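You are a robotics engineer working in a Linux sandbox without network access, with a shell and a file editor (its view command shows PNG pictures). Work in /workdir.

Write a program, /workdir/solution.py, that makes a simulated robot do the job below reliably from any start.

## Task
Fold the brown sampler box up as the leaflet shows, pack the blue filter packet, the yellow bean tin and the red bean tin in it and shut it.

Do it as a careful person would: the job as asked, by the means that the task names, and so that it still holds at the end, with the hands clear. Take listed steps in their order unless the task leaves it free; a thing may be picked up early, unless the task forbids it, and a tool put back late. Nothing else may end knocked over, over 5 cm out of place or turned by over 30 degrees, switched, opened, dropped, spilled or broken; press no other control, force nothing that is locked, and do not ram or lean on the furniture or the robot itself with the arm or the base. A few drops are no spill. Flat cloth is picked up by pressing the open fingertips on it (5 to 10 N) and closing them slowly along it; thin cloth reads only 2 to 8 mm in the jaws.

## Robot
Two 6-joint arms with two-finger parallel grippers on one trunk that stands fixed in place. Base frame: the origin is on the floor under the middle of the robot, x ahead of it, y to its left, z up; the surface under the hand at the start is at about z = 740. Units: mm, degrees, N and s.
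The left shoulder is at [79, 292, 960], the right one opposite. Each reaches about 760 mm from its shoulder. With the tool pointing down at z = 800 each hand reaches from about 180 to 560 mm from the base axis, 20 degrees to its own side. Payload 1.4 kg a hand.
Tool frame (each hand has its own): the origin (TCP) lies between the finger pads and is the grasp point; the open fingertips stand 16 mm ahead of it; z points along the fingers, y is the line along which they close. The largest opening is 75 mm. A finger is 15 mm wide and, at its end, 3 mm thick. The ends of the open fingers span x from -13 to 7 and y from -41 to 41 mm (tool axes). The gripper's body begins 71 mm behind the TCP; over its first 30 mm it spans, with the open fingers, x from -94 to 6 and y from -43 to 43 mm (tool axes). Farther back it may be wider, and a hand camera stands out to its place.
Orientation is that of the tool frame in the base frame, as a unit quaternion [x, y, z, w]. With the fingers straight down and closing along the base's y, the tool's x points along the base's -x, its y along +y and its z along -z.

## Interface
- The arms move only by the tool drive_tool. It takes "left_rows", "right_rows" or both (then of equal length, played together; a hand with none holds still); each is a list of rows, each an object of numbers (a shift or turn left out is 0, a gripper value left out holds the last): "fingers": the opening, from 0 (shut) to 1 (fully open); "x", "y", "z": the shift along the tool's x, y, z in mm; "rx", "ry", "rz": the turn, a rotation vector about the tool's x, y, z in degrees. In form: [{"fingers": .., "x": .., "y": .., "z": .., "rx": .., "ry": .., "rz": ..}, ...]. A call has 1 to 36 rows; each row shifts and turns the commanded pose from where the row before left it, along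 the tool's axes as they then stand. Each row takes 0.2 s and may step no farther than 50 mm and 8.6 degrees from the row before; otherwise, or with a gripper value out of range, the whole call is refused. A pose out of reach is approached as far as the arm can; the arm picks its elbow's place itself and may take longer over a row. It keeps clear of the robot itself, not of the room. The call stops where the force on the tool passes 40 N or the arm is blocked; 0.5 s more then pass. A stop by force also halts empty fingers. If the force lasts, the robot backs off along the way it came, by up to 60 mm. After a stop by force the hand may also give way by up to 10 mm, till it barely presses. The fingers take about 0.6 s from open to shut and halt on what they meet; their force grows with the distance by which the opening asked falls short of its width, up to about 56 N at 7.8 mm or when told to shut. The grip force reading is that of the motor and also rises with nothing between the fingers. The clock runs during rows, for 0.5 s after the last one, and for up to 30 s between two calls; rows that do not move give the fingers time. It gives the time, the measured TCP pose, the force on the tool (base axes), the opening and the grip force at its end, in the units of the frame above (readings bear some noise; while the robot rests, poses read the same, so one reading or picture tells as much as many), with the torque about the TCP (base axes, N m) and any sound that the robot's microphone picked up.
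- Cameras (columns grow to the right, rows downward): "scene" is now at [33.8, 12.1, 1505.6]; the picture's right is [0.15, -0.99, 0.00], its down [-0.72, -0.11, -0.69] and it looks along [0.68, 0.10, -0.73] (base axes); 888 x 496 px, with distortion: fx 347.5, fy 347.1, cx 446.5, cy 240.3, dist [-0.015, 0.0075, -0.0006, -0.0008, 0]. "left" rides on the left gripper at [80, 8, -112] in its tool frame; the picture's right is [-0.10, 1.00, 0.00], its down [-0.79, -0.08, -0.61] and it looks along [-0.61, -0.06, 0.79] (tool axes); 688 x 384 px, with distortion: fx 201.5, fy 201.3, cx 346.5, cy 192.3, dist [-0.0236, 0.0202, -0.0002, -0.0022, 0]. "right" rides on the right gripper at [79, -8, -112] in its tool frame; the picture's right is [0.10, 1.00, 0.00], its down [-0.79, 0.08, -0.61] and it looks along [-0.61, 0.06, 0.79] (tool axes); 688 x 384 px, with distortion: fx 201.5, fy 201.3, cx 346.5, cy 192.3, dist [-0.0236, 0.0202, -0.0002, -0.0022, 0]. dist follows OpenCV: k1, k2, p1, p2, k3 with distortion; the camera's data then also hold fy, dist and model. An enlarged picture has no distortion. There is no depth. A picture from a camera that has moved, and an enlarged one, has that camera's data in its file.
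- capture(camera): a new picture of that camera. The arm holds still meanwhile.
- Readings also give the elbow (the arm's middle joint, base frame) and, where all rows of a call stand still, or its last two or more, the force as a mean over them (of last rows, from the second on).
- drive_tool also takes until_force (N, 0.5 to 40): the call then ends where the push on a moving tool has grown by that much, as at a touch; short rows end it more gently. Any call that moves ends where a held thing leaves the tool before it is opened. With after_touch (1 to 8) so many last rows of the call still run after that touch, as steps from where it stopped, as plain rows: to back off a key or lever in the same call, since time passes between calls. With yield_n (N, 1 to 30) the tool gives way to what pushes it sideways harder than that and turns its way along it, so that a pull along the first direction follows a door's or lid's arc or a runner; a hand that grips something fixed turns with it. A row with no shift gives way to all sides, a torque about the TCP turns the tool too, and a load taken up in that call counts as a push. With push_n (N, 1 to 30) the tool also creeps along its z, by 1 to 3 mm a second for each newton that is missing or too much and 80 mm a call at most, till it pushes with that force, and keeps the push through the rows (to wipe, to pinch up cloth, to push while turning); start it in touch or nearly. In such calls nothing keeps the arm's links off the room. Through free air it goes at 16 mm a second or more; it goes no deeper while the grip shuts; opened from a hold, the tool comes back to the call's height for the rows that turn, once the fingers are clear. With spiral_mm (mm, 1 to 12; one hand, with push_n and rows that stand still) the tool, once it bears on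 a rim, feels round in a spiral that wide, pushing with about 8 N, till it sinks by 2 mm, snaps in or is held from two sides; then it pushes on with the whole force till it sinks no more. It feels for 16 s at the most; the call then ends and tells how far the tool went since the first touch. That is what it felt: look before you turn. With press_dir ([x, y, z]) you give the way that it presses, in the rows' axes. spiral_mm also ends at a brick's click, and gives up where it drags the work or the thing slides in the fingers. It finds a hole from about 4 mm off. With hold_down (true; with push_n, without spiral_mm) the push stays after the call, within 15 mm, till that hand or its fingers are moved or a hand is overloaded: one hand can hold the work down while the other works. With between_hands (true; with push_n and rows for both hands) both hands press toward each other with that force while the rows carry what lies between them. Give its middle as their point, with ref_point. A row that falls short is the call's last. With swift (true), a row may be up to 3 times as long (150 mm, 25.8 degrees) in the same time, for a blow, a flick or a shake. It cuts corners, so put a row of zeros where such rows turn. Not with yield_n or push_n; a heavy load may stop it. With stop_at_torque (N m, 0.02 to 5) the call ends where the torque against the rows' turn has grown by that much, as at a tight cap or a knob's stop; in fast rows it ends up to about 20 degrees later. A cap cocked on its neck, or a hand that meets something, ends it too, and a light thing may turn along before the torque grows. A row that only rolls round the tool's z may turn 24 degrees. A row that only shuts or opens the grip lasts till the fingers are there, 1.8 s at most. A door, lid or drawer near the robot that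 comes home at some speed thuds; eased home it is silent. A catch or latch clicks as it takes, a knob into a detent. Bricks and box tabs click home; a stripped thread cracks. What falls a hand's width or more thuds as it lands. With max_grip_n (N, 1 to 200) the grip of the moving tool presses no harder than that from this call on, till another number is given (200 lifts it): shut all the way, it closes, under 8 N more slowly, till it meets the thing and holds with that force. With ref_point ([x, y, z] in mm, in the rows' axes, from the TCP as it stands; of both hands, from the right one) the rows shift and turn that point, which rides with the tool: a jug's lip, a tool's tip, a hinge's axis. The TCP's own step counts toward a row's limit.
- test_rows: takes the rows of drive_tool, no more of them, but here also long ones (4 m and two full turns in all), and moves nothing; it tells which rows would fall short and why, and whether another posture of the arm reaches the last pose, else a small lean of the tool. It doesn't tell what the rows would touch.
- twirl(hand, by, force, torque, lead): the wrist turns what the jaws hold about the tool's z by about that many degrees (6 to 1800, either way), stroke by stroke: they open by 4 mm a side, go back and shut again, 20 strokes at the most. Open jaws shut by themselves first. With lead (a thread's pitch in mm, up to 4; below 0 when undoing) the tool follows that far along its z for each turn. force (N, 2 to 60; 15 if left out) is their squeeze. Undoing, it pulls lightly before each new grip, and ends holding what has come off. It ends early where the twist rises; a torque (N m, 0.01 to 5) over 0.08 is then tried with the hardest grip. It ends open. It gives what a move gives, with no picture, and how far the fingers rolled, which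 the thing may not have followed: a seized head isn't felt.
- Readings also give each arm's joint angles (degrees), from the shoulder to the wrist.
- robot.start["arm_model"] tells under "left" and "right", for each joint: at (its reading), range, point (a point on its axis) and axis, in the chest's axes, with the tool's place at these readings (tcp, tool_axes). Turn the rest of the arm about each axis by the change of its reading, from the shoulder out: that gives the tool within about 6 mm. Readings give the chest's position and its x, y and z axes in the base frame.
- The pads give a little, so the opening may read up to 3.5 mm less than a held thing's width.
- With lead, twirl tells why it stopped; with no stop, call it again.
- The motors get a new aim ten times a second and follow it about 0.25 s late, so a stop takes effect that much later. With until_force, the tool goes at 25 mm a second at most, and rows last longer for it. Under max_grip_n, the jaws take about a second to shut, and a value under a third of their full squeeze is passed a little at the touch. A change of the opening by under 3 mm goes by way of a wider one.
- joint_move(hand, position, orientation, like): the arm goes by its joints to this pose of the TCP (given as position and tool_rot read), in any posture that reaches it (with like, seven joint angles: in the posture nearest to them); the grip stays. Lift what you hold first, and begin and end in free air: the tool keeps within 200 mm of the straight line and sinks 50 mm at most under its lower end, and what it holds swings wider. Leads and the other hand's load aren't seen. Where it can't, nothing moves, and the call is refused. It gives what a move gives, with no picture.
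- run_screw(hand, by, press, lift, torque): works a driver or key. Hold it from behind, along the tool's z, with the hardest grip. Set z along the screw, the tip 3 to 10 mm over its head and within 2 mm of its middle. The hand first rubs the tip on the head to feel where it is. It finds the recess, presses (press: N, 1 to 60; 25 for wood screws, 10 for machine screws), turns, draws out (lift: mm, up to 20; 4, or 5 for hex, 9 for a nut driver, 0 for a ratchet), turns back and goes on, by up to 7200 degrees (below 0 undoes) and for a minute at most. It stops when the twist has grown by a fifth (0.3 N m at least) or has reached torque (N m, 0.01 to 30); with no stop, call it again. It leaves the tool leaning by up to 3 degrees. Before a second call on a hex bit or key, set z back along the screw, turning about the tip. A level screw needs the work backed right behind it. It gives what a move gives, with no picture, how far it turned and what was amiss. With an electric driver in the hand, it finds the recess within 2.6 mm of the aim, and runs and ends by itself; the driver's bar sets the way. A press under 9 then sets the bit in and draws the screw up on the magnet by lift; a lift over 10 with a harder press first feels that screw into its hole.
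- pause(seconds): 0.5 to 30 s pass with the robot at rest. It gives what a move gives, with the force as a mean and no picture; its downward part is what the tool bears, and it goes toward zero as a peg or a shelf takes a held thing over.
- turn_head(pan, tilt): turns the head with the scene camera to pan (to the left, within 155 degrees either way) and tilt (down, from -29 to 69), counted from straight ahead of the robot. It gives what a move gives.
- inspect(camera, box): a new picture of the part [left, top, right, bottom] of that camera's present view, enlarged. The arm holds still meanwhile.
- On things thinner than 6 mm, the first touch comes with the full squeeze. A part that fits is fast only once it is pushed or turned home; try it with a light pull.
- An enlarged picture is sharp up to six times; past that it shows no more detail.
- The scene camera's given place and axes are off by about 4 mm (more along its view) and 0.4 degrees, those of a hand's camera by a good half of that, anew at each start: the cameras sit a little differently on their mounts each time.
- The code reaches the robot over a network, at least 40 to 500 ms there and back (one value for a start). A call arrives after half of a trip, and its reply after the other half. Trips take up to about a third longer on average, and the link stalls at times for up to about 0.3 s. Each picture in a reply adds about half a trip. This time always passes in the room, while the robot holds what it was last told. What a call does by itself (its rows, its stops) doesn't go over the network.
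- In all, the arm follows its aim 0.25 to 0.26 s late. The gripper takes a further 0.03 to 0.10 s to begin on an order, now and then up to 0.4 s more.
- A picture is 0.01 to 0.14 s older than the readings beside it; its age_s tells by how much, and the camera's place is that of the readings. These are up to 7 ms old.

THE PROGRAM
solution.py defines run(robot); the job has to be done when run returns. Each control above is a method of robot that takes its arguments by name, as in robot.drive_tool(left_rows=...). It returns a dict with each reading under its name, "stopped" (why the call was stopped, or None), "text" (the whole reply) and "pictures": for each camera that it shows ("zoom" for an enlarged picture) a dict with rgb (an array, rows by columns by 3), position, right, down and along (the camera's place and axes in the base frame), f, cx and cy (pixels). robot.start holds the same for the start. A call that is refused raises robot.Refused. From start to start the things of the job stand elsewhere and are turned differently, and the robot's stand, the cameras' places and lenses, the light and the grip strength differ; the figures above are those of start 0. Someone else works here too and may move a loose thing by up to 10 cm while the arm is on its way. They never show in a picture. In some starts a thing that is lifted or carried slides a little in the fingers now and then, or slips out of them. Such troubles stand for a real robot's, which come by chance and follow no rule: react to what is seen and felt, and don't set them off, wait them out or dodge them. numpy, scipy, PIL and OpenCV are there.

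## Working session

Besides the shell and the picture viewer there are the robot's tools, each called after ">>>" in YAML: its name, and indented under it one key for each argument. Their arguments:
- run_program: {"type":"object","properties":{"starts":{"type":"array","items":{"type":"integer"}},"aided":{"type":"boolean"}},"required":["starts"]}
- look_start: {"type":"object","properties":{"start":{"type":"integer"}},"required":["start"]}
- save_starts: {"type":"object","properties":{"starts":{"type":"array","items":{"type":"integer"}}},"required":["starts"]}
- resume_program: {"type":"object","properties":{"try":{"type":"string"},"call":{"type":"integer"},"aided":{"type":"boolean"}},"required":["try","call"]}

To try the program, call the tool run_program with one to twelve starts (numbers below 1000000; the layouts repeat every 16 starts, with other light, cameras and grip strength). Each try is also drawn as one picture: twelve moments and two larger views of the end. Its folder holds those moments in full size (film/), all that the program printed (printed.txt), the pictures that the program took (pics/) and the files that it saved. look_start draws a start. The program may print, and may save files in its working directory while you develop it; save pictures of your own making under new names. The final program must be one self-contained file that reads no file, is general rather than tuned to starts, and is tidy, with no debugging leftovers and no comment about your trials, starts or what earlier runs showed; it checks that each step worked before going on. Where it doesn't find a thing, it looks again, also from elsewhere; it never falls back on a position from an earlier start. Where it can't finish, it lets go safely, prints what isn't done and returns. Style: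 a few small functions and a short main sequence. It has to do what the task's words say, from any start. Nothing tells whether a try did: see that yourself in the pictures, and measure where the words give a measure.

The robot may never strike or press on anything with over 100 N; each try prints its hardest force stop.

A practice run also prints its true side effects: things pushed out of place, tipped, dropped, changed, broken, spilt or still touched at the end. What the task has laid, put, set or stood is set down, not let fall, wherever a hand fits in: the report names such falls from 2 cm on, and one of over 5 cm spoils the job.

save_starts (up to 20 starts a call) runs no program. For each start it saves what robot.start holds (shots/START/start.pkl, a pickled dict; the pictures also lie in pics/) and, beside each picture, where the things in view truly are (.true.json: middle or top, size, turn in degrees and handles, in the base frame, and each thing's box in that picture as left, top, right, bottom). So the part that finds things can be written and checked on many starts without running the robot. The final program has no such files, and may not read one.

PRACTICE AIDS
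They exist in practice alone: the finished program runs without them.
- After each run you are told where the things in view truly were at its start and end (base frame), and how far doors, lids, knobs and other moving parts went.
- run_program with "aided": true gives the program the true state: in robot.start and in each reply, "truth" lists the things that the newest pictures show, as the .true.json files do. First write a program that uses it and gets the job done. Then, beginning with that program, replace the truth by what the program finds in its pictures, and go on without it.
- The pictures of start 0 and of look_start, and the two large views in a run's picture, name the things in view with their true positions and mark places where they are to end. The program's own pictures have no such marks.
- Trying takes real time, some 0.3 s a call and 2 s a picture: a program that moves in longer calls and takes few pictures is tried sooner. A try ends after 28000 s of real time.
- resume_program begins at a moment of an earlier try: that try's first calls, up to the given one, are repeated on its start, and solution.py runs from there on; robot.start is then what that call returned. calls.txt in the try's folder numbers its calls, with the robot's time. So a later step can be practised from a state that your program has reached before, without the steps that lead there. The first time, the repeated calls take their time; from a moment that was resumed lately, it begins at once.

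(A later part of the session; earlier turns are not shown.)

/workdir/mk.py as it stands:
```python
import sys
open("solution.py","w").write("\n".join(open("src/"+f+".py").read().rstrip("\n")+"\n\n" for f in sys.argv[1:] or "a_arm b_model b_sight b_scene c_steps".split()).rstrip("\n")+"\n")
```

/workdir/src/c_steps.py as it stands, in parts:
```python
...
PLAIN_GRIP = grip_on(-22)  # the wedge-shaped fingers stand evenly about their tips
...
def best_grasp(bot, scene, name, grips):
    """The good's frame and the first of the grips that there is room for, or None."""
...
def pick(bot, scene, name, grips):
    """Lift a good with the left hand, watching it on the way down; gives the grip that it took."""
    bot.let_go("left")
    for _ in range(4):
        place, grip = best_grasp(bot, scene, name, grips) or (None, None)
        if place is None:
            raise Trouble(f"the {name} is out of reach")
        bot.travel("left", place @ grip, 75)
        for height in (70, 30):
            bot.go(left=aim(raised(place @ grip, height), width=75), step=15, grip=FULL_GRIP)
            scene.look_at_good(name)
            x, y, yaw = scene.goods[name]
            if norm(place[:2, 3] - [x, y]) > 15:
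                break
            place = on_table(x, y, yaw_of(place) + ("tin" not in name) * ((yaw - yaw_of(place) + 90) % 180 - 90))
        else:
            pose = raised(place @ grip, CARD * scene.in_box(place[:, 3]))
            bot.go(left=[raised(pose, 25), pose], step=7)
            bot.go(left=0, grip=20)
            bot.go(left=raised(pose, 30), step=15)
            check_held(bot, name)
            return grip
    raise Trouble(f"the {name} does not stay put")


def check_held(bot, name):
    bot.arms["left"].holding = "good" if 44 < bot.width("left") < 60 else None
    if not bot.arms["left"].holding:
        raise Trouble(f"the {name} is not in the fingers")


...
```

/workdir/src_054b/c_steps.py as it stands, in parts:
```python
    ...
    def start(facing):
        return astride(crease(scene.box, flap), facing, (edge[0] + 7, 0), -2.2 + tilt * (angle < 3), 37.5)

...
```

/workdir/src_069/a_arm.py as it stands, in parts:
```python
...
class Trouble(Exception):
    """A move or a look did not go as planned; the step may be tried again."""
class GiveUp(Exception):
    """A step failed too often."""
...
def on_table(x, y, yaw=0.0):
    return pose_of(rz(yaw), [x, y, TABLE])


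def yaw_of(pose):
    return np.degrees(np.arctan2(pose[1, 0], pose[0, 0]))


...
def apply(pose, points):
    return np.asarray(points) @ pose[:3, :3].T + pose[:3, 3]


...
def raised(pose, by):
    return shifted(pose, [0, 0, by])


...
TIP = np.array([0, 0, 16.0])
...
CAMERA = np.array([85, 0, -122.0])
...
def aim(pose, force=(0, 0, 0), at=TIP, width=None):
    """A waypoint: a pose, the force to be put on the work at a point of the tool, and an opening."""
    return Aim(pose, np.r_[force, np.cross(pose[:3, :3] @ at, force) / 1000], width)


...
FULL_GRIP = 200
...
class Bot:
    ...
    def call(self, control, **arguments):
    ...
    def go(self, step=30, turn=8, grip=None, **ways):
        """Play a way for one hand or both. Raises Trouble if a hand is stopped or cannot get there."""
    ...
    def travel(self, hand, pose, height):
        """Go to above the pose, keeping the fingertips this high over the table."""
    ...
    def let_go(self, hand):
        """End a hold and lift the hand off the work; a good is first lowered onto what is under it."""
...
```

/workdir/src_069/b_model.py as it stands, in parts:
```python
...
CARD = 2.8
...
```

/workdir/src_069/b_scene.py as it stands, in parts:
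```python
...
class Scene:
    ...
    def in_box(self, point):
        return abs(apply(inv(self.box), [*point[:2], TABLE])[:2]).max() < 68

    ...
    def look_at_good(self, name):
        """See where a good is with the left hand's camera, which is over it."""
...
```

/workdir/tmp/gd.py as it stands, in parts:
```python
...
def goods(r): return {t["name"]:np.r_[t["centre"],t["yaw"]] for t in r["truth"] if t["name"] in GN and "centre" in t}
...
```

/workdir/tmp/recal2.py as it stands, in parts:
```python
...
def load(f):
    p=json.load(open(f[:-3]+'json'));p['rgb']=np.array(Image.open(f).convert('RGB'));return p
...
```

```bash
cd /workdir && cat src/b_model.py | sed -n 1,109p && sed -n 1,201p src/b_sight.py && ls -d */ && ls -d */*069* 2>/dev/null | head -20
```

```text
# ---------------------------------------------------------------- the shapes of the things

CARD = 2.8
LABEL = np.array([[(20 * cos(angle), 20 * sin(angle), 20) for angle in range(0, 360, 15)]])  # on a tin
PACKET = np.array([[(26, 36, z), (-26, 36, z), (-26, -36, z), (26, -36, z)] for z in range(0, 19, 3)])  # in slices
Panel = namedtuple("Panel", "parent crease outline")


def cut_panels():
    """Each panel's parent, a frame on the crease between them, and its outline, all on the flat blank."""
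    def panel(parent, x, y, heading, outline):
        return Panel(parent, pose_of(rz(heading), [x, y, CARD / 2]), np.array(outline, float))

    def across(parent, y, *half):
        return panel(parent, 0, y, 90 * np.sign(y), [*half, *[(-a, b) for a, b in half[::-1]]])

    panels = {"floor": across(None, 0, (86.5, 91.5), (86.5, -91.5)),
              "front wall": across("floor", 91.5, (87.6, 144.5), (87.6, 91.5)),
              "wall top": across("front wall", 144.5, (83.5, 151.5), (83.5, 144.5)),
              "inner wall": across("wall top", 151.5, (81, 201.8), (83.5, 151.5)),
              "back wall": across("floor", -91.5, (86.5, -91.5), (86.5, -144.6)),
              "lid": across("back wall", -144.6, (82.7, -144.6), (82.7, -316.5)),
              "lid flap": across("lid", -316.5, (77, -316.5), (65.5, -360.6))}
    wall = np.array([(86.5, 88.2), (139.4, 88.2), (139.4, -88.2), (86.5, -88.2)])
    ear = np.array([(89.8, 147.3), (128, 147.3), (137.7, 127.5), (137.7, 88.2), (89.8, 88.2)])
    wing = np.array([(82, -150.6), (91, -152.3), (99.7, -158), (108.7, -168), (117.7, -182), (126.7, -199.6),
                     (126.7, -292), (82, -309.3)])
    tab = np.array([(31.5, 204.6), (63, 204.6), (64.7, 201.8), (30, 201.8)])
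    for side, s in (("near", -1), ("far", 1)):
        panels[side + " wall"] = panel("floor", 86.5 * s, 0, 90 - 90 * s, wall * [s, 1])
        panels[side + " front ear"] = panel(side + " wall", 0, 88.2, 90, ear * [s, 1])
        panels[side + " back ear"] = panel(side + " wall", 0, -88.2, -90, ear * [s, -1])
        panels[side + " wing"] = panel("lid", 82 * s, 0, 90 - 90 * s, wing * [s, 1])
        panels[side + " tab"] = panel("inner wall", 0, 201.4, 90, tab * [s, 1])
    return panels


PANELS = cut_panels()
FLAT = dict.fromkeys(PANELS, 0.0)
GOODS = ("blue filter packet", "yellow bean tin", "red bean tin")


@lru_cache(1000)
def bent(name, angle):
    """What bending its crease does to a panel; the bend takes up a little of the card."""
    crease = PANELS[name].crease
    return crease @ pose_of(ry(-angle), ry(-angle) @ [-abs(angle) / 60, 0, 0]) @ inv(crease)


def panel_poses(box, angles):
    """What takes each panel from the flat blank to its place in the folded box."""
    poses = {None: box}
    for name, panel in PANELS.items():
        poses[name] = poses[panel.parent] @ bent(name, angles[name])
    return np.array([poses[name] for name in PANELS])


def cut_rim():
    """Short pieces of the rims of all panels, running anticlockwise round each face.

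    Each has its panel's number, that of the panel whose crease it lies on (or 0), its face, and its two ends.
    """
    outlines, pieces = [panel.outline.astype("f4") for panel in PANELS.values()], []
    for number, outline in enumerate(outlines):
        outline = outline[::int(np.sign(cv2.contourArea(outline, True)))]
        for a, b in zip(outline, np.roll(outline, -1, axis=0)):
            points = np.linspace(a, b, round(1.5 * norm(b - a) ** 0.5) + 1)
            outward = (b - a)[::-1] * [1, -1] / norm(b - a)
            for p, q in zip(points, points[1:]):
                beside = tuple((p + q) / 2 + 1.5 * outward)
                joint = max([max(number, other) for other, polygon in enumerate(outlines)
                             if cv2.pointPolygonTest(polygon, beside, False) > 0], default=0)
                pieces += [(number, joint, 1, [(*p, CARD, 1), (*q, CARD, 1)]),
                           (number, joint, -1, [(*q, 0, 1), (*p, 0, 1)])]
    return np.array(pieces, dtype=[("panel", int), ("joint", int), ("face", int), ("ends", float, (2, 4))])


def placed(poses, rim):
    return rim["ends"] @ poses[:, :3].transpose(0, 2, 1)[rim["panel"]]


RIM = cut_rim()
OUTLINES = np.array([np.c_[np.pad(outline, ((0, 8 - len(outline)), (0, 0)), "edge"), [CARD / 2] * 8]
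                     for _, _, outline in PANELS.values()])


def panel_corners(poses):
    return OUTLINES @ poses[:, :3, :3].transpose(0, 2, 1) + poses[:, None, :3, 3]


def hidden(poses, points):
    """Which points lie behind a panel, as seen from the origin."""
    corners, normals = panel_corners(poses), poses[:, :3, 2]
    sides = np.cross(corners, np.roll(corners, -1, axis=1))
    sides *= np.sign((sides.sum(1) * corners[:, 0]).sum(1))[:, None, None]
    depths = (normals * corners[:, 0]).sum(1)[:, None]
    behind = (normals @ points.T - depths) * np.sign(depths) > 0.3
    return (behind & (sides @ points.T >= 0).all(1)).any(0)


def visible_rim(box, angles):
    """The pieces of rim that show from the origin, and for each the side on which its panel ends, or 0."""
    poses = panel_poses(box, angles)
    rim = RIM[(RIM["joint"] == 0) | (np.array([angles[name] for name in PANELS])[RIM["joint"]] * RIM["face"] < -30)]
    ends, faces = placed(poses, rim), poses[rim["panel"], :3, 2] * rim["face"][:, None]
    points, cuts = ends.mean(1), np.cross(ends[:, 1] - ends[:, 0], faces)
    shown = (points[:, 2] > 30 + norm(points[:, :2], axis=1) / 2.5) & ~hidden(poses, points)
    return rim[shown], (np.sign((cuts * points).sum(1)) - np.sign((faces * points).sum(1)))[shown] / 2

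# ---------------------------------------------------------------- pictures

def camera_pose(picture):
    u, _, v = np.linalg.svd(np.column_stack([picture["right"], picture["down"], picture["along"]]))
    return pose_of(u @ v, picture["position"])


def project(picture, points):
    """The pixels of points that are given in the camera's frame."""
    x, y = np.moveaxis(points[..., :2] / np.maximum(points[..., 2:], 1), -1, 0)
    if "dist" in picture:
        (k1, k2, p1, p2, k3), r2 = picture["dist"], np.minimum(x * x + y * y, 9)
        radial = 1 + r2 * (k1 + r2 * (k2 + r2 * k3))
        x, y = x * radial + 2 * p1 * x * y + p2 * (r2 + 2 * x * x), y * radial + p1 * (r2 + 2 * y * y) + 2 * p2 * x * y
    return np.stack([x * picture["f"] + picture["cx"], y * picture.get("fy", picture["f"]) + picture["cy"]], -1)


def sample(image, pixels):
    columns, rows = (np.atleast_2d(pixels[..., axis]).astype("f4") for axis in (0, 1))
    return cv2.remap(image, columns, rows, cv2.INTER_LINEAR)


def filled(shape, polygons):
    image = np.zeros(shape, "f4")
    for polygon in np.round(polygons[np.isfinite(polygons[:, 0, 0])] * 8).astype("i4"):
        cv2.fillConvexPoly(image, polygon, 1, shift=3)
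    return image


class Sight:
    """A picture, prepared for comparing it with the box and the goods. Panels whose angle is NaN are left out.

    Its tone tells how much more orange than the card a pixel is: wood has about 0.5, grey -0.5 and blue -1.
    Its hue is about 0 for the first two of these, above for red and below for yellow.
    """

    def __init__(self, picture, camera, card_tone):
        self.picture, self.eye, self.from_base = picture, camera[:3, 3], inv(camera)
        smooth = cv2.GaussianBlur(picture["rgb"].astype("f4"), (0, 0), 0.8)
        red, green, blue = np.moveaxis(np.log(smooth + 8), 2, 0)
        self.tone, self.hue = red - blue - float(card_tone), 0.55 * red + 0.45 * blue - green
        self.light = np.log(smooth.mean(2) + 20)
        self.known = 1 - cv2.dilate(cv2.erode((self.tone < -0.28).astype("f4"), np.ones((3, 3))), np.ones((9, 9)))
        wood = np.clip((self.tone - 0.1) / 0.3, 0, 1)
        self.card = (1 - 2 * wood) * self.known
        inland = 1 - cv2.dilate(wood, np.ones((3, 3)))
        self.slopes = np.dstack([*(cv2.GaussianBlur(slope, (0, 0), 0.7) / 0.1 for slope in np.gradient(wood)),
                                 *(slope * inland / 0.03 for slope in np.gradient(self.light))])
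        self.support = 0

    def from_above(self, image, xs, ys, z=TABLE):
        """An image of the picture's size, redrawn on a level grid."""
        grid = np.stack(np.meshgrid(xs, ys, [z], indexing="ij"), -1)[:, :, 0]
        return sample(image, project(self.picture, apply(self.from_base, grid)))

    def tone_of_blank(self, box):
        """The tone where the flat blank lies; its darker places may be hidden by the robot."""
        points = apply(self.from_base @ box, [(x, y, CARD) for x in range(-70, 71, 10) for y in range(-300, 180, 10)])
        tone, light = (sample(image, project(self.picture, points)) for image in (self.tone, self.light))
        return np.median(tone[light >= np.percentile(light, 97) - 0.3])

    def search(self, image, polygons, pose, reach, turns, pitch=3, contrast=1):
        """How well, and in which pose near this one, a shape's silhouette best covers the image's bright parts.

        With contrast 1 only the step across the silhouette's rim counts, with 0 only its area.
        """
        def silhouette(turned):
            rays = apply(turned, polygons) - self.eye
            return (self.eye + rays * (z - self.eye[2]) / rays[..., 2:] - pose[:3, 3])[..., 1::-1] / pitch

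        z, poses = pose[2, 3] + np.nanmin(polygons[..., 2]), [pose @ pose_of(rz(turn), 0) for turn in turns]
        half, steps = int(np.nanmax(np.abs([silhouette(turned) for turned in poses]))) + 15 // pitch, reach // pitch
        span = pitch * np.arange(-half - steps, half + steps + 1)
        view, matches = self.from_above(image, pose[0, 3] + span, pose[1, 3] + span, z), []
        for turned in poses:
            shape = filled((2 * half + 1,) * 2, silhouette(turned) + half)
            pattern = shape - contrast * cv2.blur(shape, (27 // pitch,) * 2)
            _, best, _, at = cv2.minMaxLoc(cv2.matchTemplate(view, pattern, cv2.TM_CCORR))
            shift = pitch * np.r_[at[1] - steps, at[0] - steps, 0]
            matches.append((best / np.vdot(shape, pattern), shifted(turned, shift)))
        return max(matches, key=lambda match: match[0])

    def find_box(self, box, angles, reach, turns):
        return self.search(self.card, panel_corners(panel_poses(np.eye(4), angles)), box, reach, turns)

    def find_tin(self, name, place, reach):
        """Search for the pale label in a tin's coloured lid; from close by, its size tells how far off it is."""
        colour = np.clip((self.hue - np.median(self.hue)) * (3 if "red" in name else -4), 0, 1) * (self.tone > 0)
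        _, place = self.search(-colour, LABEL, place, reach, [0])
        ray = apply(place, LABEL[0].mean(0)) - self.eye
        return max((self.search(-colour, LABEL, shifted(place, ray * rise / ray[2]), 6, [0], 1)
                    for rise in (range(-6, 4) if norm(ray) < 250 else [0])), key=lambda match: match[0])

    def find_packet(self, walls, place, reach):
        """Search for the packet's blue body, which these walls may hide in part."""
        in_sight = 1 - filled(self.tone.shape, project(self.picture, apply(self.from_base, walls)))
        blue = np.clip((-0.55 - self.tone) / 0.3, 0, 1) - np.clip((self.tone + 0.2) / 0.3, 0, 1) * in_sight
        for reach, turns, pitch in ((reach, range(-90, 90, 6), 3), (15, range(-9, 10, 3), 1), (4, range(-2, 3), 1)):
            match, place = self.search(blue, PACKET, place, reach, turns, pitch, 0)
        return match, place

    def pixels(self, box, angles, rim):
        return project(self.picture, placed(panel_poses(self.from_base @ box, angles), rim))

    def edges(self, box, angles, offsets, mask, inner=0.5):
        """The visible rim, its pixels and normals, and how much of an edge lies at each offset from it.

        Where a panel's cut side shows, the rim between that side and its face counts `inner` times.
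        """
        rim, sides = visible_rim(self.from_base @ box, angles)
        ends = self.pixels(box, angles, rim)
        normals = (ends[:, 1] - ends[:, 0])[:, ::-1] * [-1, 1]
        normals /= norm(normals, axis=1)[:, None] + 1e-9
        points = ends.mean(1)[:, None] + offsets[:, None] * normals[:, None]
        wood, light = np.einsum("pokc,pc->kpo", sample(self.slopes, points).reshape(*points.shape, 2), normals[:, ::-1])
        steep = np.maximum(wood * sides[:, None], 0) + abs(light)
        weights = sample(mask, ends.mean(1)).T * np.where(sides, 1, inner)[:, None]
        return rim, points, normals, (steep / (steep + 1) - 0.25) * weights

    def unexplained(self, box, angles):
        """Where the picture shows neither the robot nor a rim of the box's known panels."""
        ends = self.pixels(box, angles, visible_rim(self.from_base @ box, angles)[0])
        return cv2.polylines(self.known.copy(), ends.round().astype("i4"), False, 0, 3)

    def score(self, box, angles, mask, inner):
        """How well the box's rims lie on edges of the picture, and its silhouette on card."""
        corners = project(self.picture, panel_corners(panel_poses(self.from_base @ box, angles)))
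        return (self.edges(box, angles, np.array([-0.7, 0, 0.7]), mask, inner)[3].max(1).sum()
                + 0.015 * np.vdot(self.card, filled(self.card.shape, corners)))

    def snap(self, state, spreads, reaches):
        """The state, a function of some values with these spreads, whose rims lie best on the nearest edges."""
        def misses(values):
            return ((self.pixels(*state(values), rim).mean(1) - targets) * normals).sum(1)

        values, stiffness = np.zeros(len(spreads)), np.diag(1.0 / np.square(spreads))
        for reach in reaches:
            offsets = np.arange(-reach, reach + 0.1, 0.25 if reach < 5 else 1)
            rim, points, normals, strength = self.edges(*state(values), offsets, self.known)
            targets, weights = points[np.arange(len(rim)), strength.argmax(1)], np.maximum(strength.max(1), 0)
            miss, change = misses(values), 0 * values
            slopes = np.column_stack([(misses(values + step) - miss) / 0.01 for step in 0.01 * np.eye(len(values))])
            for width in max(0.5, reach / 6) * np.array([6, 3, 2, 1, 1, 1]):
                weighted = slopes.T * weights / (1 + ((miss + slopes @ change) / width) ** 2)
                change = -np.linalg.solve(weighted @ slopes + stiffness, weighted @ miss + stiffness @ values)
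            values = values + change
        self.support = ((abs(miss) < 1) & (weights > 0.1)).sum() / max(100, sample(self.known, targets).sum())
        return state(values)


# ---------------------------------------------------------------- reading the box's state

def varied(box, angles, names):
    """The box's state as a function of its shift and turn on the table and of changes of the named angles."""
    return lambda values: (box @ pose_of(rz(values[2]), [*values[:2], 0]),
                           angles | {name: angles[name] + change for name, change in zip(names, values[3:])})


def climb(score, angles, names, steps):
    """The nearby angles with the best score, sought along each named one with ever shorter steps."""
    best = score(angles)
    for step, name, sign in product(steps, names, (1, -1)):
        while (worth := score(moved := angles | {name: angles[name] + sign * step})) > best:
            angles, best = moved, worth
    return angles


def guesses(name):
    """Angles that a panel and those which move with it may have after it was worked on."""
    if name == "front wall":
        return [{name: a, "wall top": 0.45 * b, "inner wall": 0.55 * b}
                for a in range(0, 91, 6) for b in range(20, 181, 20)]
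    if name == "inner wall":
        return [{"wall top": 0.2 * a, name: 0.8 * a} for a in range(0, 45, 2)]
    if name == "lid":
        return [{"back wall": a, name: b} for a in range(0, 91, 10) for b in range(0, 91, 10)]
    return [{name: a} for a in np.arange(-60 if "ear" in name else 0, 110, 2)]


def unknown(names):
    """The angles that are not known once the named panels have been worked on."""
    return {key: np.nan for name in names for key in guesses(name)[0]}


def track(sight, box, last, names, reach, turn):
    """How well the box shows, its pose and its angles, given its likely state and the panels to read, parents first."""
    angles, loose = last | unknown(names), list(unknown(names))
    match, box = sight.find_box(box, angles, reach, np.arange(-turn, turn + 1, 1.5))
    box, _ = sight.snap(varied(box, angles, []), [10, 10, 3], (6, 4, 2.5))
    for name in names:
        def score(state):
            inner = 0 if name in ("far wall", "far wing") else 0.5  # their two rims may lie on the same edge
            return sight.score(box, state, mask, inner) - 0.15 * min(25, abs(state[name] - last[name]))

        mask, choices = sight.unexplained(box, angles), guesses(name)
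        angles = max((angles | guess for guess in choices), key=score)
        if len(choices[0]) > 1:
            angles = climb(score, angles, choices[0], (5, 5, 2.5, 2.5, 1))
    box, angles = sight.snap(varied(box, angles, loose), [3, 3, 1] + [3] * len(loose), (2.5, 1.5))
    return min(match, sight.support), box, angles

__pycache__/
pics/
runs/
shots/
src/
src_054b/
src_058/
src_062/
src_065/
src_067/
src_069/
start0/
tmp/
runs/069_start168
runs/069_start169
runs/069_start170
runs/069_start171
runs/069_start173
runs/069_start175
runs/069_start176
runs/069_start177
runs/069_start179
runs/069_start181
runs/069_start182
runs/069_start183
tmp/ends069.png
```

```bash
cd /workdir && python3 - <<'E'
import re,json
p='src/c_steps.py';s=open(p).read()
old='''        bot.travel("left", place @ grip, 75)
        for height in (70, 30):
'''
new='''        dip = max(0, apply(PLAIN_GRIP, CAMERA)[2] - apply(grip, CAMERA)[2])  # a low camera judges distance badly
        bot.travel("left", place @ grip, 75 + dip)
        for height in (70 + dip, 30 + dip):
'''
assert old in s
open(p,'w').write(s.replace(old,new))
print(json.load(open('runs/069_start182/pics/000_scene.json')).get('position'))
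E
ls runs/069_start182/pics | head -5; cat runs/069_start182/pics/000_scene.json | head -30; ls -d runs/*start{6,22,38,54,70,86,102,118,134,150,166} 2>/dev/null | tail -20
```

```text
[13.9, -18.3, 1484.1]
000_left.json
000_left.png
000_right.json
000_right.png
000_scene.json
{"position": [13.9, -18.3, 1484.1], "right": [-0.292, -0.9564, 0.0], "down": [-0.8584, 0.2621, -0.4409], "along": [0.4217, -0.1288, -0.8976], "f": 383.6, "cx": 446.5, "cy": 240.3, "fy": 383.2, "dist": [-0.015, 0.0075, -0.0006, -0.0008, 0], "model": "radial", "age_s": 0.039}runs/040_start6
runs/041_start6
runs/042_start6
runs/043_start6
runs/044_start6
runs/045_start6
runs/046_start6
runs/047_start6
runs/048_start6
runs/049_start6
runs/050_start6
runs/051_start6
runs/052_start6
runs/053_start22
runs/054_start38
runs/055_start54
runs/056_start70
runs/057_start102
runs/059_start134
runs/068_start6
```

```bash
cd /workdir && cat > src/z_hooks.py <<'E'

PICKS=[0]
def pick(bot, scene, name, grips):
    bot.let_go("left")
    old = "blue" in name and PICKS[0]==0 and abs(bot.robot.start["pictures"]["scene"]["position"][0]-13.9)<0.06
    PICKS[0]+="blue" in name
    for _ in range(4):
        place, grip = best_grasp(bot, scene, name, grips) or (None, None)
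        if place is None:
            raise Trouble(f"the {name} is out of reach")
        dip = max(0, apply(PLAIN_GRIP, CAMERA)[2] - apply(grip, CAMERA)[2]) * (not old)
        log("HOOK pick",name,"old" if old else "new","dip %.0f"%dip,"tip",apply(grip,TIP),"z",grip[:3,2]*10,"yaw %.0f"%yaw_of(place))
        bot.travel("left", place @ grip, 75 + dip)
        for height in (70 + dip, 30 + dip):
            bot.go(left=aim(raised(place @ grip, height), width=75), step=15, grip=FULL_GRIP)
            scene.look_at_good(name)
            x, y, yaw = scene.goods[name]
            if norm(place[:2, 3] - [x, y]) > 15:
                break
            place = on_table(x, y, yaw_of(place) + ("tin" not in name) * ((yaw - yaw_of(place) + 90) % 180 - 90))
        else:
            pose = raised(place @ grip, CARD * scene.in_box(place[:, 3]))
            bot.go(left=[raised(pose, 25), pose], step=7)
            if "blue" in name and not MOCK: bot.call("capture",camera="left")
            bot.go(left=0, grip=20)
            if "blue" in name and not MOCK: bot.call("capture",camera="left")
            bot.go(left=raised(pose, 30), step=15)
            check_held(bot, name)
            return grip
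    raise Trouble(f"the {name} does not stay put")
def bring_home(bot,scene): raise GiveUp("TEST END")
def fold_tray(bot,scene): raise GiveUp("TEST END")
E
python3 mk.py a_arm b_model b_sight b_scene c_steps z_debug z_hooks && timeout 120 python3 mock.py 9 | tail -5
```

```text
START 9
Not done: TEST END, and all that comes after it
  t 126 calls 90
```

>>> run_program:
  starts: [182,6,22,54,70,134]
  aided: true

```text
start 182: the program ran to its end; ended at 187 s after 141 calls; force stops 0; side effects: none; picture: runs/070_start182/film.png
truly, at the start (base frame, mm): brown sampler box middle [429.0, -128.0, 741.0], turned 177.0 degrees; blue filter packet middle [647.0, -15.0, 749.0], turned -3.0 degrees; brown sampler box inside top [429.0, -130.0, 743.0], turned 177.0 degrees; yellow bean tin middle [262.0, 92.0, 750.0], turned 103.0 degrees; red bean tin middle [657.0, 79.0, 750.0], turned -140.0 degrees; brown sampler box right side middle [316.0, -122.0, 741.0], turned to 0.0 degrees (shut 90.0, open 0.0); brown sampler box right back ear middle [310.0, -239.0, 741.0], turned to 0.0 degrees (shut 90.0, open 0.0); brown sampler box back wall middle [423.0, -246.0, 741.0], turned to -0.0 degrees (shut 90.0, open 0.0); brown sampler box right front ear middle [323.0, -5.0, 741.0], turned to -0.0 degrees (shut 90.0, open 0.0); brown sampler box inner wall middle [439.0, 49.0, 741.0], turned to -0.0 degrees (shut 90.0, open 0.0); brown sampler box wall top middle [438.0, 20.0, 741.0], turned to -0.0 degrees (shut 90.0, open 0.0); brown sampler box front wall middle [436.0, -10.0, 741.0], turned to -0.0 degrees (shut 90.0, open 0.0); brown sampler box left side middle [542.0, -135.0, 741.0], turned to 0.0 degrees (shut 90.0, open 0.0); brown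 sampler box right lid wing middle [313.0, -357.0, 741.0], turned to 0.0 degrees (shut 90.0, open 0.0); brown sampler box left back ear middle [535.0, -252.0, 741.0], turned to 0.0 degrees (shut 90.0, open 0.0); brown sampler box lid middle [416.0, -359.0, 741.0], turned to 0.0 degrees (shut 90.0, open 0.0)
truly, at the end (base frame, mm): brown sampler box middle [428.0, -128.0, 741.0], turned 177.0 degrees; blue filter packet middle [515.0, 262.0, 749.0], turned 8.0 degrees; brown sampler box inside top [428.0, -130.0, 743.0], turned 177.0 degrees; yellow bean tin middle [332.0, 271.0, 750.0], turned 104.0 degrees; red bean tin middle [421.0, 272.0, 750.0], turned -150.0 degrees; brown sampler box right lid wing middle [313.0, -357.0, 741.0], turned to 0.0 degrees (shut 90.0, open 0.0); brown sampler box lid flap middle [410.0, -468.0, 741.0], turned to 0.0 degrees (shut 90.0, open 0.0); brown sampler box lid middle [416.0, -359.0, 741.0], turned to 0.0 degrees (shut 90.0, open 0.0); brown sampler box right back ear middle [309.0, -240.0, 742.0], turned to 0.0 degrees (shut 90.0, open 0.0); brown sampler box left lid wing middle [518.0, -368.0, 741.0], turned to 0.0 degrees (shut 90.0, open 0.0); brown sampler box back wall middle [422.0, -247.0, 742.0], turned to -0.0 degrees (shut 90.0, open 0.0); leaflet middle [653.0, -407.0, 873.0], turned -95.0 degrees; brown sampler box left back ear middle [535.0, -252.0, 742.0], turned to 0.0 degrees (shut 90.0, open 0.0)
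truly, parts that move: brown sampler box right side turns from 90 (shut) to 0 (open) degrees: 0 at the start, 0 to 0 on the way, 0 at the end; brown sampler box right back ear turns from 90 (shut) to 0 (open) degrees: 0 at the start, 0 to 0 on the way, 0 at the end; brown sampler box back wall turns from 90 (shut) to 0 (open) degrees: -0 at the start, -0 to -0 on the way, -0 at the end; brown sampler box right front ear turns from 90 (shut) to 0 (open) degrees: -0 at the start, -0 to -0 on the way, 0 at the end; brown sampler box inner wall turns from 90 (shut) to 0 (open) degrees: -0 at the start, -0 to -0 on the way, -0 at the end; brown sampler box wall top turns from 90 (shut) to 0 (open) degrees: -0 at the start, -0 to -0 on the way, -0 at the end; brown sampler box front wall turns from 90 (shut) to 0 (open) degrees: -0 at the start, -0 to -0 on the way, 0 at the end; brown sampler box left side turns from 90 (shut) to 0 (open) degrees: 0 at the start, 0 to 0 on the way, 0 at the end
Not done: TEST END, and all that comes after it

start 6: the program ran to its end; ended at 218 s after 139 calls; force stops 0; side effects: none; picture: runs/070_start6/film.png
truly, at the start (base frame, mm): brown sampler box middle [429.0, -128.0, 741.0], turned 177.0 degrees; blue filter packet middle [647.0, -15.0, 749.0], turned -3.0 degrees; brown sampler box inside top [429.0, -130.0, 743.0], turned 177.0 degrees; yellow bean tin middle [262.0, 92.0, 750.0], turned 103.0 degrees; red bean tin middle [657.0, 79.0, 750.0], turned -140.0 degrees; brown sampler box right side middle [316.0, -122.0, 741.0], turned to 0.0 degrees (shut 90.0, open 0.0); brown sampler box right back ear middle [310.0, -239.0, 741.0], turned to 0.0 degrees (shut 90.0, open 0.0); brown sampler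 box back wall middle [423.0, -246.0, 741.0], turned to -0.0 degrees (shut 90.0, open 0.0); brown sampler box right front ear middle [323.0, -5.0, 741.0], turned to -0.0 degrees (shut 90.0, open 0.0); brown sampler box front wall middle [436.0, -10.0, 741.0], turned to -0.0 degrees (shut 90.0, open 0.0); brown sampler box left side middle [542.0, -135.0, 741.0], turned to 0.0 degrees (shut 90.0, open 0.0); brown sampler box left back ear middle [535.0, -252.0, 741.0], turned to 0.0 degrees (shut 90.0, open 0.0); brown sampler box right lid wing middle [313.0, -357.0, 741.0], turned to 0.0 degrees (shut 90.0, open 0.0); brown sampler box inner wall middle [439.0, 49.0, 741.0], turned to -0.0 degrees (shut 90.0, open 0.0); brown sampler box wall top middle [438.0, 20.0, 741.0], turned to -0.0 degrees (shut 90.0, open 0.0); brown sampler box lid middle [416.0, -359.0, 741.0], turned to 0.0 degrees (shut 90.0, open 0.0)
truly, at the end (base frame, mm): brown sampler box middle [422.0, -130.0, 741.0], turned 178.0 degrees; blue filter packet middle [504.0, 268.0, 749.0], turned 0.0 degrees; brown sampler box inside top [422.0, -131.0, 743.0], turned 178.0 degrees; yellow bean tin middle [311.0, 274.0, 750.0], turned 104.0 degrees; red bean tin middle [408.0, 274.0, 750.0], turned -168.0 degrees; brown sampler box right lid wing middle [311.0, -360.0, 741.0], turned to 0.0 degrees (shut 90.0, open 0.0); brown sampler box lid flap middle [410.0, -469.0, 742.0], turned to 0.0 degrees (shut 90.0, open 0.0); brown sampler box lid middle [414.0, -361.0, 741.0], turned to 0.0 degrees (shut 90.0, open 0.0); brown sampler box right back ear middle [305.0, -243.0, 742.0], turned to 0.0 degrees (shut 90.0, open 0.0); brown sampler box back wall middle [418.0, -248.0, 741.0], turned to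 -0.0 degrees (shut 90.0, open 0.0); brown sampler box left lid wing middle [517.0, -368.0, 741.0], turned to 0.0 degrees (shut 90.0, open 0.0); leaflet middle [653.0, -407.0, 873.0], turned -95.0 degrees; brown sampler box right side middle [309.0, -126.0, 741.0], turned to 0.0 degrees (shut 90.0, open 0.0)
truly, parts that move: brown sampler box right side turns from 90 (shut) to 0 (open) degrees: 0 at the start, 0 to 0 on the way, 0 at the end; brown sampler box right back ear turns from 90 (shut) to 0 (open) degrees: 0 at the start, 0 to 0 on the way, 0 at the end; brown sampler box back wall turns from 90 (shut) to 0 (open) degrees: -0 at the start, -0 to -0 on the way, -0 at the end; brown sampler box right front ear turns from 90 (shut) to 0 (open) degrees: -0 at the start, -0 to -0 on the way, 0 at the end; brown sampler box front wall turns from 90 (shut) to 0 (open) degrees: -0 at the start, -0 to -0 on the way, 0 at the end; brown sampler box left side turns from 90 (shut) to 0 (open) degrees: 0 at the start, 0 to 0 on the way, -0 at the end; brown sampler box left back ear turns from 90 (shut) to 0 (open) degrees: 0 at the start, 0 to 0 on the way, 0 at the end; brown sampler box right lid wing turns from 90 (shut) to 0 (open) degrees: 0 at the start, 0 to 0 on the way, 0 at the end
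Not done: TEST END, and all that comes after it

start 22: the program ran to its end; ended at 155 s after 109 calls; force stops 0; side effects: none; picture: runs/070_start22/film.png
truly, at the start (base frame, mm): brown sampler box middle [429.0, -128.0, 741.0], turned 177.0 degrees; blue filter packet middle [647.0, -15.0, 749.0], turned -3.0 degrees; brown sampler box inside top [429.0, -130.0, 743.0], turned 177.0 degrees; yellow bean tin middle [262.0, 92.0, 750.0], turned 103.0 degrees; red bean tin middle [657.0, 79.0, 750.0], turned -140.0 degrees; brown sampler box right side middle [316.0, -122.0, 741.0], turned to 0.0 degrees (shut 90.0, open 0.0); brown sampler box right back ear middle [310.0, -239.0, 741.0], turned to 0.0 degrees (shut 90.0, open 0.0); brown sampler box back wall middle [423.0, -246.0, 741.0], turned to -0.0 degrees (shut 90.0, open 0.0); brown sampler box inner wall middle [439.0, 49.0, 741.0], turned to -0.0 degrees (shut 90.0, open 0.0); brown sampler box wall top middle [438.0, 20.0, 741.0], turned to -0.0 degrees (shut 90.0, open 0.0); brown sampler box right front ear middle [323.0, -5.0, 741.0], turned to -0.0 degrees (shut 90.0, open 0.0); brown sampler box front wall middle [436.0, -10.0, 741.0], turned to -0.0 degrees (shut 90.0, open 0.0); brown sampler box left side middle [542.0, -135.0, 741.0], turned to 0.0 degrees (shut 90.0, open 0.0); brown sampler box right lid wing middle [313.0, -357.0, 741.0], turned to 0.0 degrees (shut 90.0, open 0.0); brown sampler box left back ear middle [535.0, -252.0, 741.0], turned to 0.0 degrees (shut 90.0, open 0.0); brown sampler box lid middle [416.0, -359.0, 741.0], turned to 0.0 degrees (shut 90.0, open 0.0)
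truly, at the end (base frame, mm): brown sampler box middle [414.0, -131.0, 742.0], turned 180.0 degrees; blue filter packet middle [517.0, 261.0, 749.0], turned 8.0 degrees; brown sampler box inside top [414.0, -133.0, 743.0], turned 180.0 degrees; yellow bean tin middle [324.0, 272.0, 750.0], turned 103.0 degrees; red bean tin middle [417.0, 269.0, 750.0], turned -139.0 degrees; brown sampler box right lid wing middle [310.0, -366.0, 741.0], turned to 0.0 degrees (shut 90.0, open 0.0); brown sampler box lid flap middle [412.0, -471.0, 741.0], turned to 0.0 degrees (shut 90.0, open 0.0); brown sampler box lid middle [413.0, -363.0, 742.0], turned to 0.0 degrees (shut 90.0, open 0.0); brown sampler box right back ear middle [300.0, -248.0, 742.0], turned to 0.0 degrees (shut 90.0, open 0.0); brown sampler box back wall middle [413.0, -250.0, 742.0], turned to -0.0 degrees (shut 90.0, open 0.0); brown sampler box left lid wing middle [516.0, -367.0, 742.0], turned to 0.0 degrees (shut 90.0, open 0.0); leaflet middle [653.0, -407.0, 873.0], turned -95.0 degrees; brown sampler box right side middle [301.0, -131.0, 742.0], turned to 0.0 degrees (shut 90.0, open 0.0); brown sampler box left back ear middle [526.0, -249.0, 742.0], turned to 0.0 degrees (shut 90.0, open 0.0)
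truly, parts that move: brown sampler box right side turns from 90 (shut) to 0 (open) degrees: 0 at the start, 0 to 0 on the way, 0 at the end; brown sampler box right back ear turns from 90 (shut) to 0 (open) degrees: 0 at the start, 0 to 0 on the way, 0 at the end; brown sampler box back wall turns from 90 (shut) to 0 (open) degrees: -0 at the start, -0 to -0 on the way, -0 at the end; brown sampler box inner wall turns from 90 (shut) to 0 (open) degrees: -0 at the start, -0 to -0 on the way, 0 at the end; brown sampler box wall top turns from 90 (shut) to 0 (open) degrees: -0 at the start, -0 to -0 on the way, 0 at the end; brown sampler box right front ear turns from 90 (shut) to 0 (open) degrees: -0 at the start, -0 to -0 on the way, 0 at the end; brown sampler box front wall turns from 90 (shut) to 0 (open) degrees: -0 at the start, -0 to -0 on the way, -0 at the end; brown sampler box left side turns from 90 (shut) to 0 (open) degrees: 0 at the start, 0 to 0 on the way, -0 at the end
Not done: TEST END, and all that comes after it

start 54: the program ran to its end; ended at 185 s after 125 calls; force stops 0; side effects: none; picture: runs/070_start54/film.png
truly, at the start (base frame, mm): brown sampler box middle [429.0, -128.0, 741.0], turned 177.0 degrees; blue filter packet middle [647.0, -15.0, 749.0], turned -3.0 degrees; brown sampler box inside top [429.0, -130.0, 743.0], turned 177.0 degrees; yellow bean tin middle [262.0, 92.0, 750.0], turned 103.0 degrees; red bean tin middle [657.0, 79.0, 750.0], turned -140.0 degrees; brown sampler box right side middle [316.0, -122.0, 741.0], turned to 0.0 degrees (shut 90.0, open 0.0); brown sampler box right front ear middle [323.0, -5.0, 741.0], turned to -0.0 degrees (shut 90.0, open 0.0); brown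 sampler box right back ear middle [310.0, -239.0, 741.0], turned to 0.0 degrees (shut 90.0, open 0.0); brown sampler box inner wall middle [439.0, 49.0, 741.0], turned to -0.0 degrees (shut 90.0, open 0.0); brown sampler box wall top middle [438.0, 20.0, 741.0], turned to -0.0 degrees (shut 90.0, open 0.0); brown sampler box front wall middle [436.0, -10.0, 741.0], turned to -0.0 degrees (shut 90.0, open 0.0); brown sampler box back wall middle [423.0, -246.0, 741.0], turned to -0.0 degrees (shut 90.0, open 0.0); brown sampler box right lid wing middle [313.0, -357.0, 741.0], turned to 0.0 degrees (shut 90.0, open 0.0); brown sampler box left side middle [542.0, -135.0, 741.0], turned to 0.0 degrees (shut 90.0, open 0.0); brown sampler box lid middle [416.0, -359.0, 741.0], turned to 0.0 degrees (shut 90.0, open 0.0); brown sampler box left front ear middle [549.0, -17.0, 741.0], turned to -0.0 degrees (shut 90.0, open 0.0)
truly, at the end (base frame, mm): brown sampler box middle [420.0, -130.0, 742.0], turned 179.0 degrees; blue filter packet middle [511.0, 262.0, 749.0], turned 7.0 degrees; brown sampler box inside top [420.0, -132.0, 743.0], turned 179.0 degrees; yellow bean tin middle [317.0, 278.0, 750.0], turned 103.0 degrees; red bean tin middle [414.0, 274.0, 750.0], turned -134.0 degrees; brown sampler box right lid wing middle [311.0, -362.0, 741.0], turned to 0.0 degrees (shut 90.0, open 0.0); brown sampler box lid flap middle [412.0, -470.0, 741.0], turned to 0.0 degrees (shut 90.0, open 0.0); brown sampler box lid middle [414.0, -361.0, 741.0], turned to 0.0 degrees (shut 90.0, open 0.0); brown sampler box right back ear middle [304.0, -245.0, 742.0], turned to 0.0 degrees (shut 90.0, open 0.0); brown sampler box back wall middle [417.0, -248.0, 742.0],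 turned to -0.0 degrees (shut 90.0, open 0.0); brown sampler box left lid wing middle [517.0, -367.0, 741.0], turned to 0.0 degrees (shut 90.0, open 0.0); leaflet middle [653.0, -407.0, 873.0], turned -95.0 degrees; brown sampler box right side middle [307.0, -127.0, 742.0], turned to -0.0 degrees (shut 90.0, open 0.0); brown sampler box left back ear middle [530.0, -250.0, 742.0], turned to 0.0 degrees (shut 90.0, open 0.0)
truly, parts that move: brown sampler box right side turns from 90 (shut) to 0 (open) degrees: 0 at the start, 0 to 0 on the way, -0 at the end; brown sampler box right front ear turns from 90 (shut) to 0 (open) degrees: -0 at the start, -0 to -0 on the way, 0 at the end; brown sampler box right back ear turns from 90 (shut) to 0 (open) degrees: 0 at the start, 0 to 0 on the way, 0 at the end; brown sampler box inner wall turns from 90 (shut) to 0 (open) degrees: -0 at the start, -0 to -0 on the way, -0 at the end; brown sampler box wall top turns from 90 (shut) to 0 (open) degrees: -0 at the start, -0 to -0 on the way, -0 at the end; brown sampler box front wall turns from 90 (shut) to 0 (open) degrees: -0 at the start, -0 to -0 on the way, 0 at the end; brown sampler box back wall turns from 90 (shut) to 0 (open) degrees: -0 at the start, -0 to -0 on the way, -0 at the end; brown sampler box right lid wing turns from 90 (shut) to 0 (open) degrees: 0 at the start, 0 to 0 on the way, 0 at the end
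Not done: TEST END, and all that comes after it

start 70: the program ran to its end; ended at 178 s after 137 calls; force stops 0; side effects: none; picture: runs/070_start70/film.png
truly, at the start (base frame, mm): brown sampler box middle [429.0, -128.0, 741.0], turned 177.0 degrees; blue filter packet middle [647.0, -15.0, 749.0], turned -3.0 degrees; brown sampler box inside top [429.0, -130.0, 743.0], turned 177.0 degrees; yellow bean tin middle [262.0, 92.0, 750.0], turned 103.0 degrees; red bean tin middle [657.0, 79.0, 750.0], turned -140.0 degrees; brown sampler box right front ear middle [323.0, -5.0, 741.0], turned to -0.0 degrees (shut 90.0, open 0.0); brown sampler box inner wall middle [439.0, 49.0, 741.0], turned to -0.0 degrees (shut 90.0, open 0.0); brown sampler box wall top middle [438.0, 20.0, 741.0], turned to -0.0 degrees (shut 90.0, open 0.0); brown sampler box right side middle [316.0, -122.0, 741.0], turned to 0.0 degrees (shut 90.0, open 0.0); brown sampler box front wall middle [436.0, -10.0, 741.0], turned to -0.0 degrees (shut 90.0, open 0.0); brown sampler box right back ear middle [310.0, -239.0, 741.0], turned to 0.0 degrees (shut 90.0, open 0.0); brown sampler box back wall middle [423.0, -246.0, 741.0], turned to -0.0 degrees (shut 90.0, open 0.0); brown sampler box left front ear middle [549.0, -17.0, 741.0], turned to -0.0 degrees (shut 90.0, open 0.0); brown sampler box right lid wing middle [313.0, -357.0, 741.0], turned to 0.0 degrees (shut 90.0, open 0.0); brown sampler box left side middle [542.0, -135.0, 741.0], turned to 0.0 degrees (shut 90.0, open 0.0); brown sampler box lid middle [416.0, -359.0, 741.0], turned to 0.0 degrees (shut 90.0, open 0.0)
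truly, at the end (base frame, mm): brown sampler box middle [429.0, -128.0, 741.0], turned 177.0 degrees; blue filter packet middle [599.0, -39.0, 749.0], turned 0.0 degrees; brown sampler box inside top [429.0, -130.0, 743.0], turned 177.0 degrees; yellow bean tin middle [317.0, 272.0, 750.0], turned 104.0 degrees; red bean tin middle [652.0, -29.0, 750.0], turned -124.0 degrees; brown sampler box right lid wing middle [313.0, -357.0, 741.0], turned to 0.0 degrees (shut 90.0, open 0.0); brown sampler box lid flap middle [410.0, -467.0, 741.0], turned to 0.0 degrees (shut 90.0, open 0.0); brown sampler box lid middle [416.0, -359.0, 741.0], turned to -0.0 degrees (shut 90.0, open 0.0); brown sampler box right back ear middle [309.0, -239.0, 741.0], turned to 0.0 degrees (shut 90.0, open 0.0); brown sampler box left lid wing middle [518.0, -368.0, 741.0], turned to 0.0 degrees (shut 90.0, open 0.0); brown sampler box back wall middle [422.0, -246.0, 741.0], turned to -0.0 degrees (shut 90.0, open 0.0); leaflet middle [653.0, -407.0, 873.0], turned -95.0 degrees
truly, parts that move: brown sampler box right front ear turns from 90 (shut) to 0 (open) degrees: -0 at the start, -0 to -0 on the way, 0 at the end; brown sampler box inner wall turns from 90 (shut) to 0 (open) degrees: -0 at the start, -0 to -0 on the way, 0 at the end; brown sampler box wall top turns from 90 (shut) to 0 (open) degrees: -0 at the start, -0 to -0 on the way, 0 at the end; brown sampler box right side turns from 90 (shut) to 0 (open) degrees: 0 at the start, 0 to 0 on the way, 0 at the end; brown sampler box front wall turns from 90 (shut) to 0 (open) degrees: -0 at the start, -0 to -0 on the way, 0 at the end; brown sampler box right back ear turns from 90 (shut) to 0 (open) degrees: 0 at the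 start, 0 to 0 on the way, 0 at the end; brown sampler box back wall turns from 90 (shut) to 0 (open) degrees: -0 at the start, -0 to -0 on the way, -0 at the end; brown sampler box left front ear turns from 90 (shut) to 0 (open) degrees: -0 at the start, -0 to -0 on the way, 0 at the end
Not done: setting the red bean tin aside, and all that comes after it

start 134: the program ran to its end; ended at 192 s after 146 calls; force stops 0; side effects: none; picture: runs/070_start134/film.png
truly, at the start (base frame, mm): brown sampler box middle [429.0, -128.0, 741.0], turned 177.0 degrees; blue filter packet middle [647.0, -15.0, 749.0], turned -3.0 degrees; brown sampler box inside top [429.0, -130.0, 743.0], turned 177.0 degrees; yellow bean tin middle [262.0, 92.0, 750.0], turned 103.0 degrees; red bean tin middle [657.0, 79.0, 750.0], turned -140.0 degrees; brown sampler box right side middle [316.0, -122.0, 741.0], turned to 0.0 degrees (shut 90.0, open 0.0); brown sampler box right back ear middle [310.0, -239.0, 741.0], turned to 0.0 degrees (shut 90.0, open 0.0); brown sampler box right front ear middle [323.0, -5.0, 741.0], turned to -0.0 degrees (shut 90.0, open 0.0); brown sampler box back wall middle [423.0, -246.0, 741.0], turned to -0.0 degrees (shut 90.0, open 0.0); brown sampler box front wall middle [436.0, -10.0, 741.0], turned to -0.0 degrees (shut 90.0, open 0.0); brown sampler box wall top middle [438.0, 20.0, 741.0], turned to -0.0 degrees (shut 90.0, open 0.0); brown sampler box inner wall middle [439.0, 49.0, 741.0], turned to -0.0 degrees (shut 90.0, open 0.0); brown sampler box right lid wing middle [313.0, -357.0, 741.0], turned to 0.0 degrees (shut 90.0, open 0.0); brown sampler box left side middle [542.0, -135.0, 741.0], turned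 to 0.0 degrees (shut 90.0, open 0.0); brown sampler box lid middle [416.0, -359.0, 741.0], turned to 0.0 degrees (shut 90.0, open 0.0); brown sampler box left back ear middle [535.0, -252.0, 741.0], turned to 0.0 degrees (shut 90.0, open 0.0)
truly, at the end (base frame, mm): brown sampler box middle [415.0, -131.0, 742.0], turned 180.0 degrees; blue filter packet middle [499.0, 257.0, 749.0], turned 2.0 degrees; brown sampler box inside top [415.0, -133.0, 743.0], turned 180.0 degrees; yellow bean tin middle [315.0, 274.0, 750.0], turned 104.0 degrees; red bean tin middle [406.0, 270.0, 750.0], turned -139.0 degrees; brown sampler box right lid wing middle [310.0, -365.0, 741.0], turned to 0.0 degrees (shut 90.0, open 0.0); brown sampler box lid flap middle [412.0, -471.0, 742.0], turned to 0.0 degrees (shut 90.0, open 0.0); brown sampler box lid middle [413.0, -363.0, 741.0], turned to 0.0 degrees (shut 90.0, open 0.0); brown sampler box right back ear middle [301.0, -248.0, 742.0], turned to 0.0 degrees (shut 90.0, open 0.0); brown sampler box back wall middle [414.0, -250.0, 742.0], turned to -0.0 degrees (shut 90.0, open 0.0); brown sampler box left lid wing middle [516.0, -367.0, 742.0], turned to 0.0 degrees (shut 90.0, open 0.0); brown sampler box right side middle [301.0, -131.0, 742.0], turned to -0.0 degrees (shut 90.0, open 0.0); leaflet middle [653.0, -407.0, 873.0], turned -95.0 degrees
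truly, parts that move: brown sampler box right side turns from 90 (shut) to 0 (open) degrees: 0 at the start, 0 to 0 on the way, -0 at the end; brown sampler box right back ear turns from 90 (shut) to 0 (open) degrees: 0 at the start, 0 to 0 on the way, 0 at the end; brown sampler box right front ear turns from 90 (shut) to 0 (open) degrees: -0 at the start, -0 to -0 on the way, 0 at the end; brown sampler box back wall turns from 90 (shut) to 0 (open) degrees: -0 at the start, -0 to -0 on the way, -0 at the end; brown sampler box front wall turns from 90 (shut) to 0 (open) degrees: -0 at the start, -0 to -0 on the way, 0 at the end; brown sampler box wall top turns from 90 (shut) to 0 (open) degrees: -0 at the start, -0 to -0 on the way, 0 at the end; brown sampler box inner wall turns from 90 (shut) to 0 (open) degrees: -0 at the start, -0 to -0 on the way, -0 at the end; brown sampler box right lid wing turns from 90 (shut) to 0 (open) degrees: 0 at the start, 0 to 0 on the way, 0 at the end
Not done: TEST END, and all that comes after it
```

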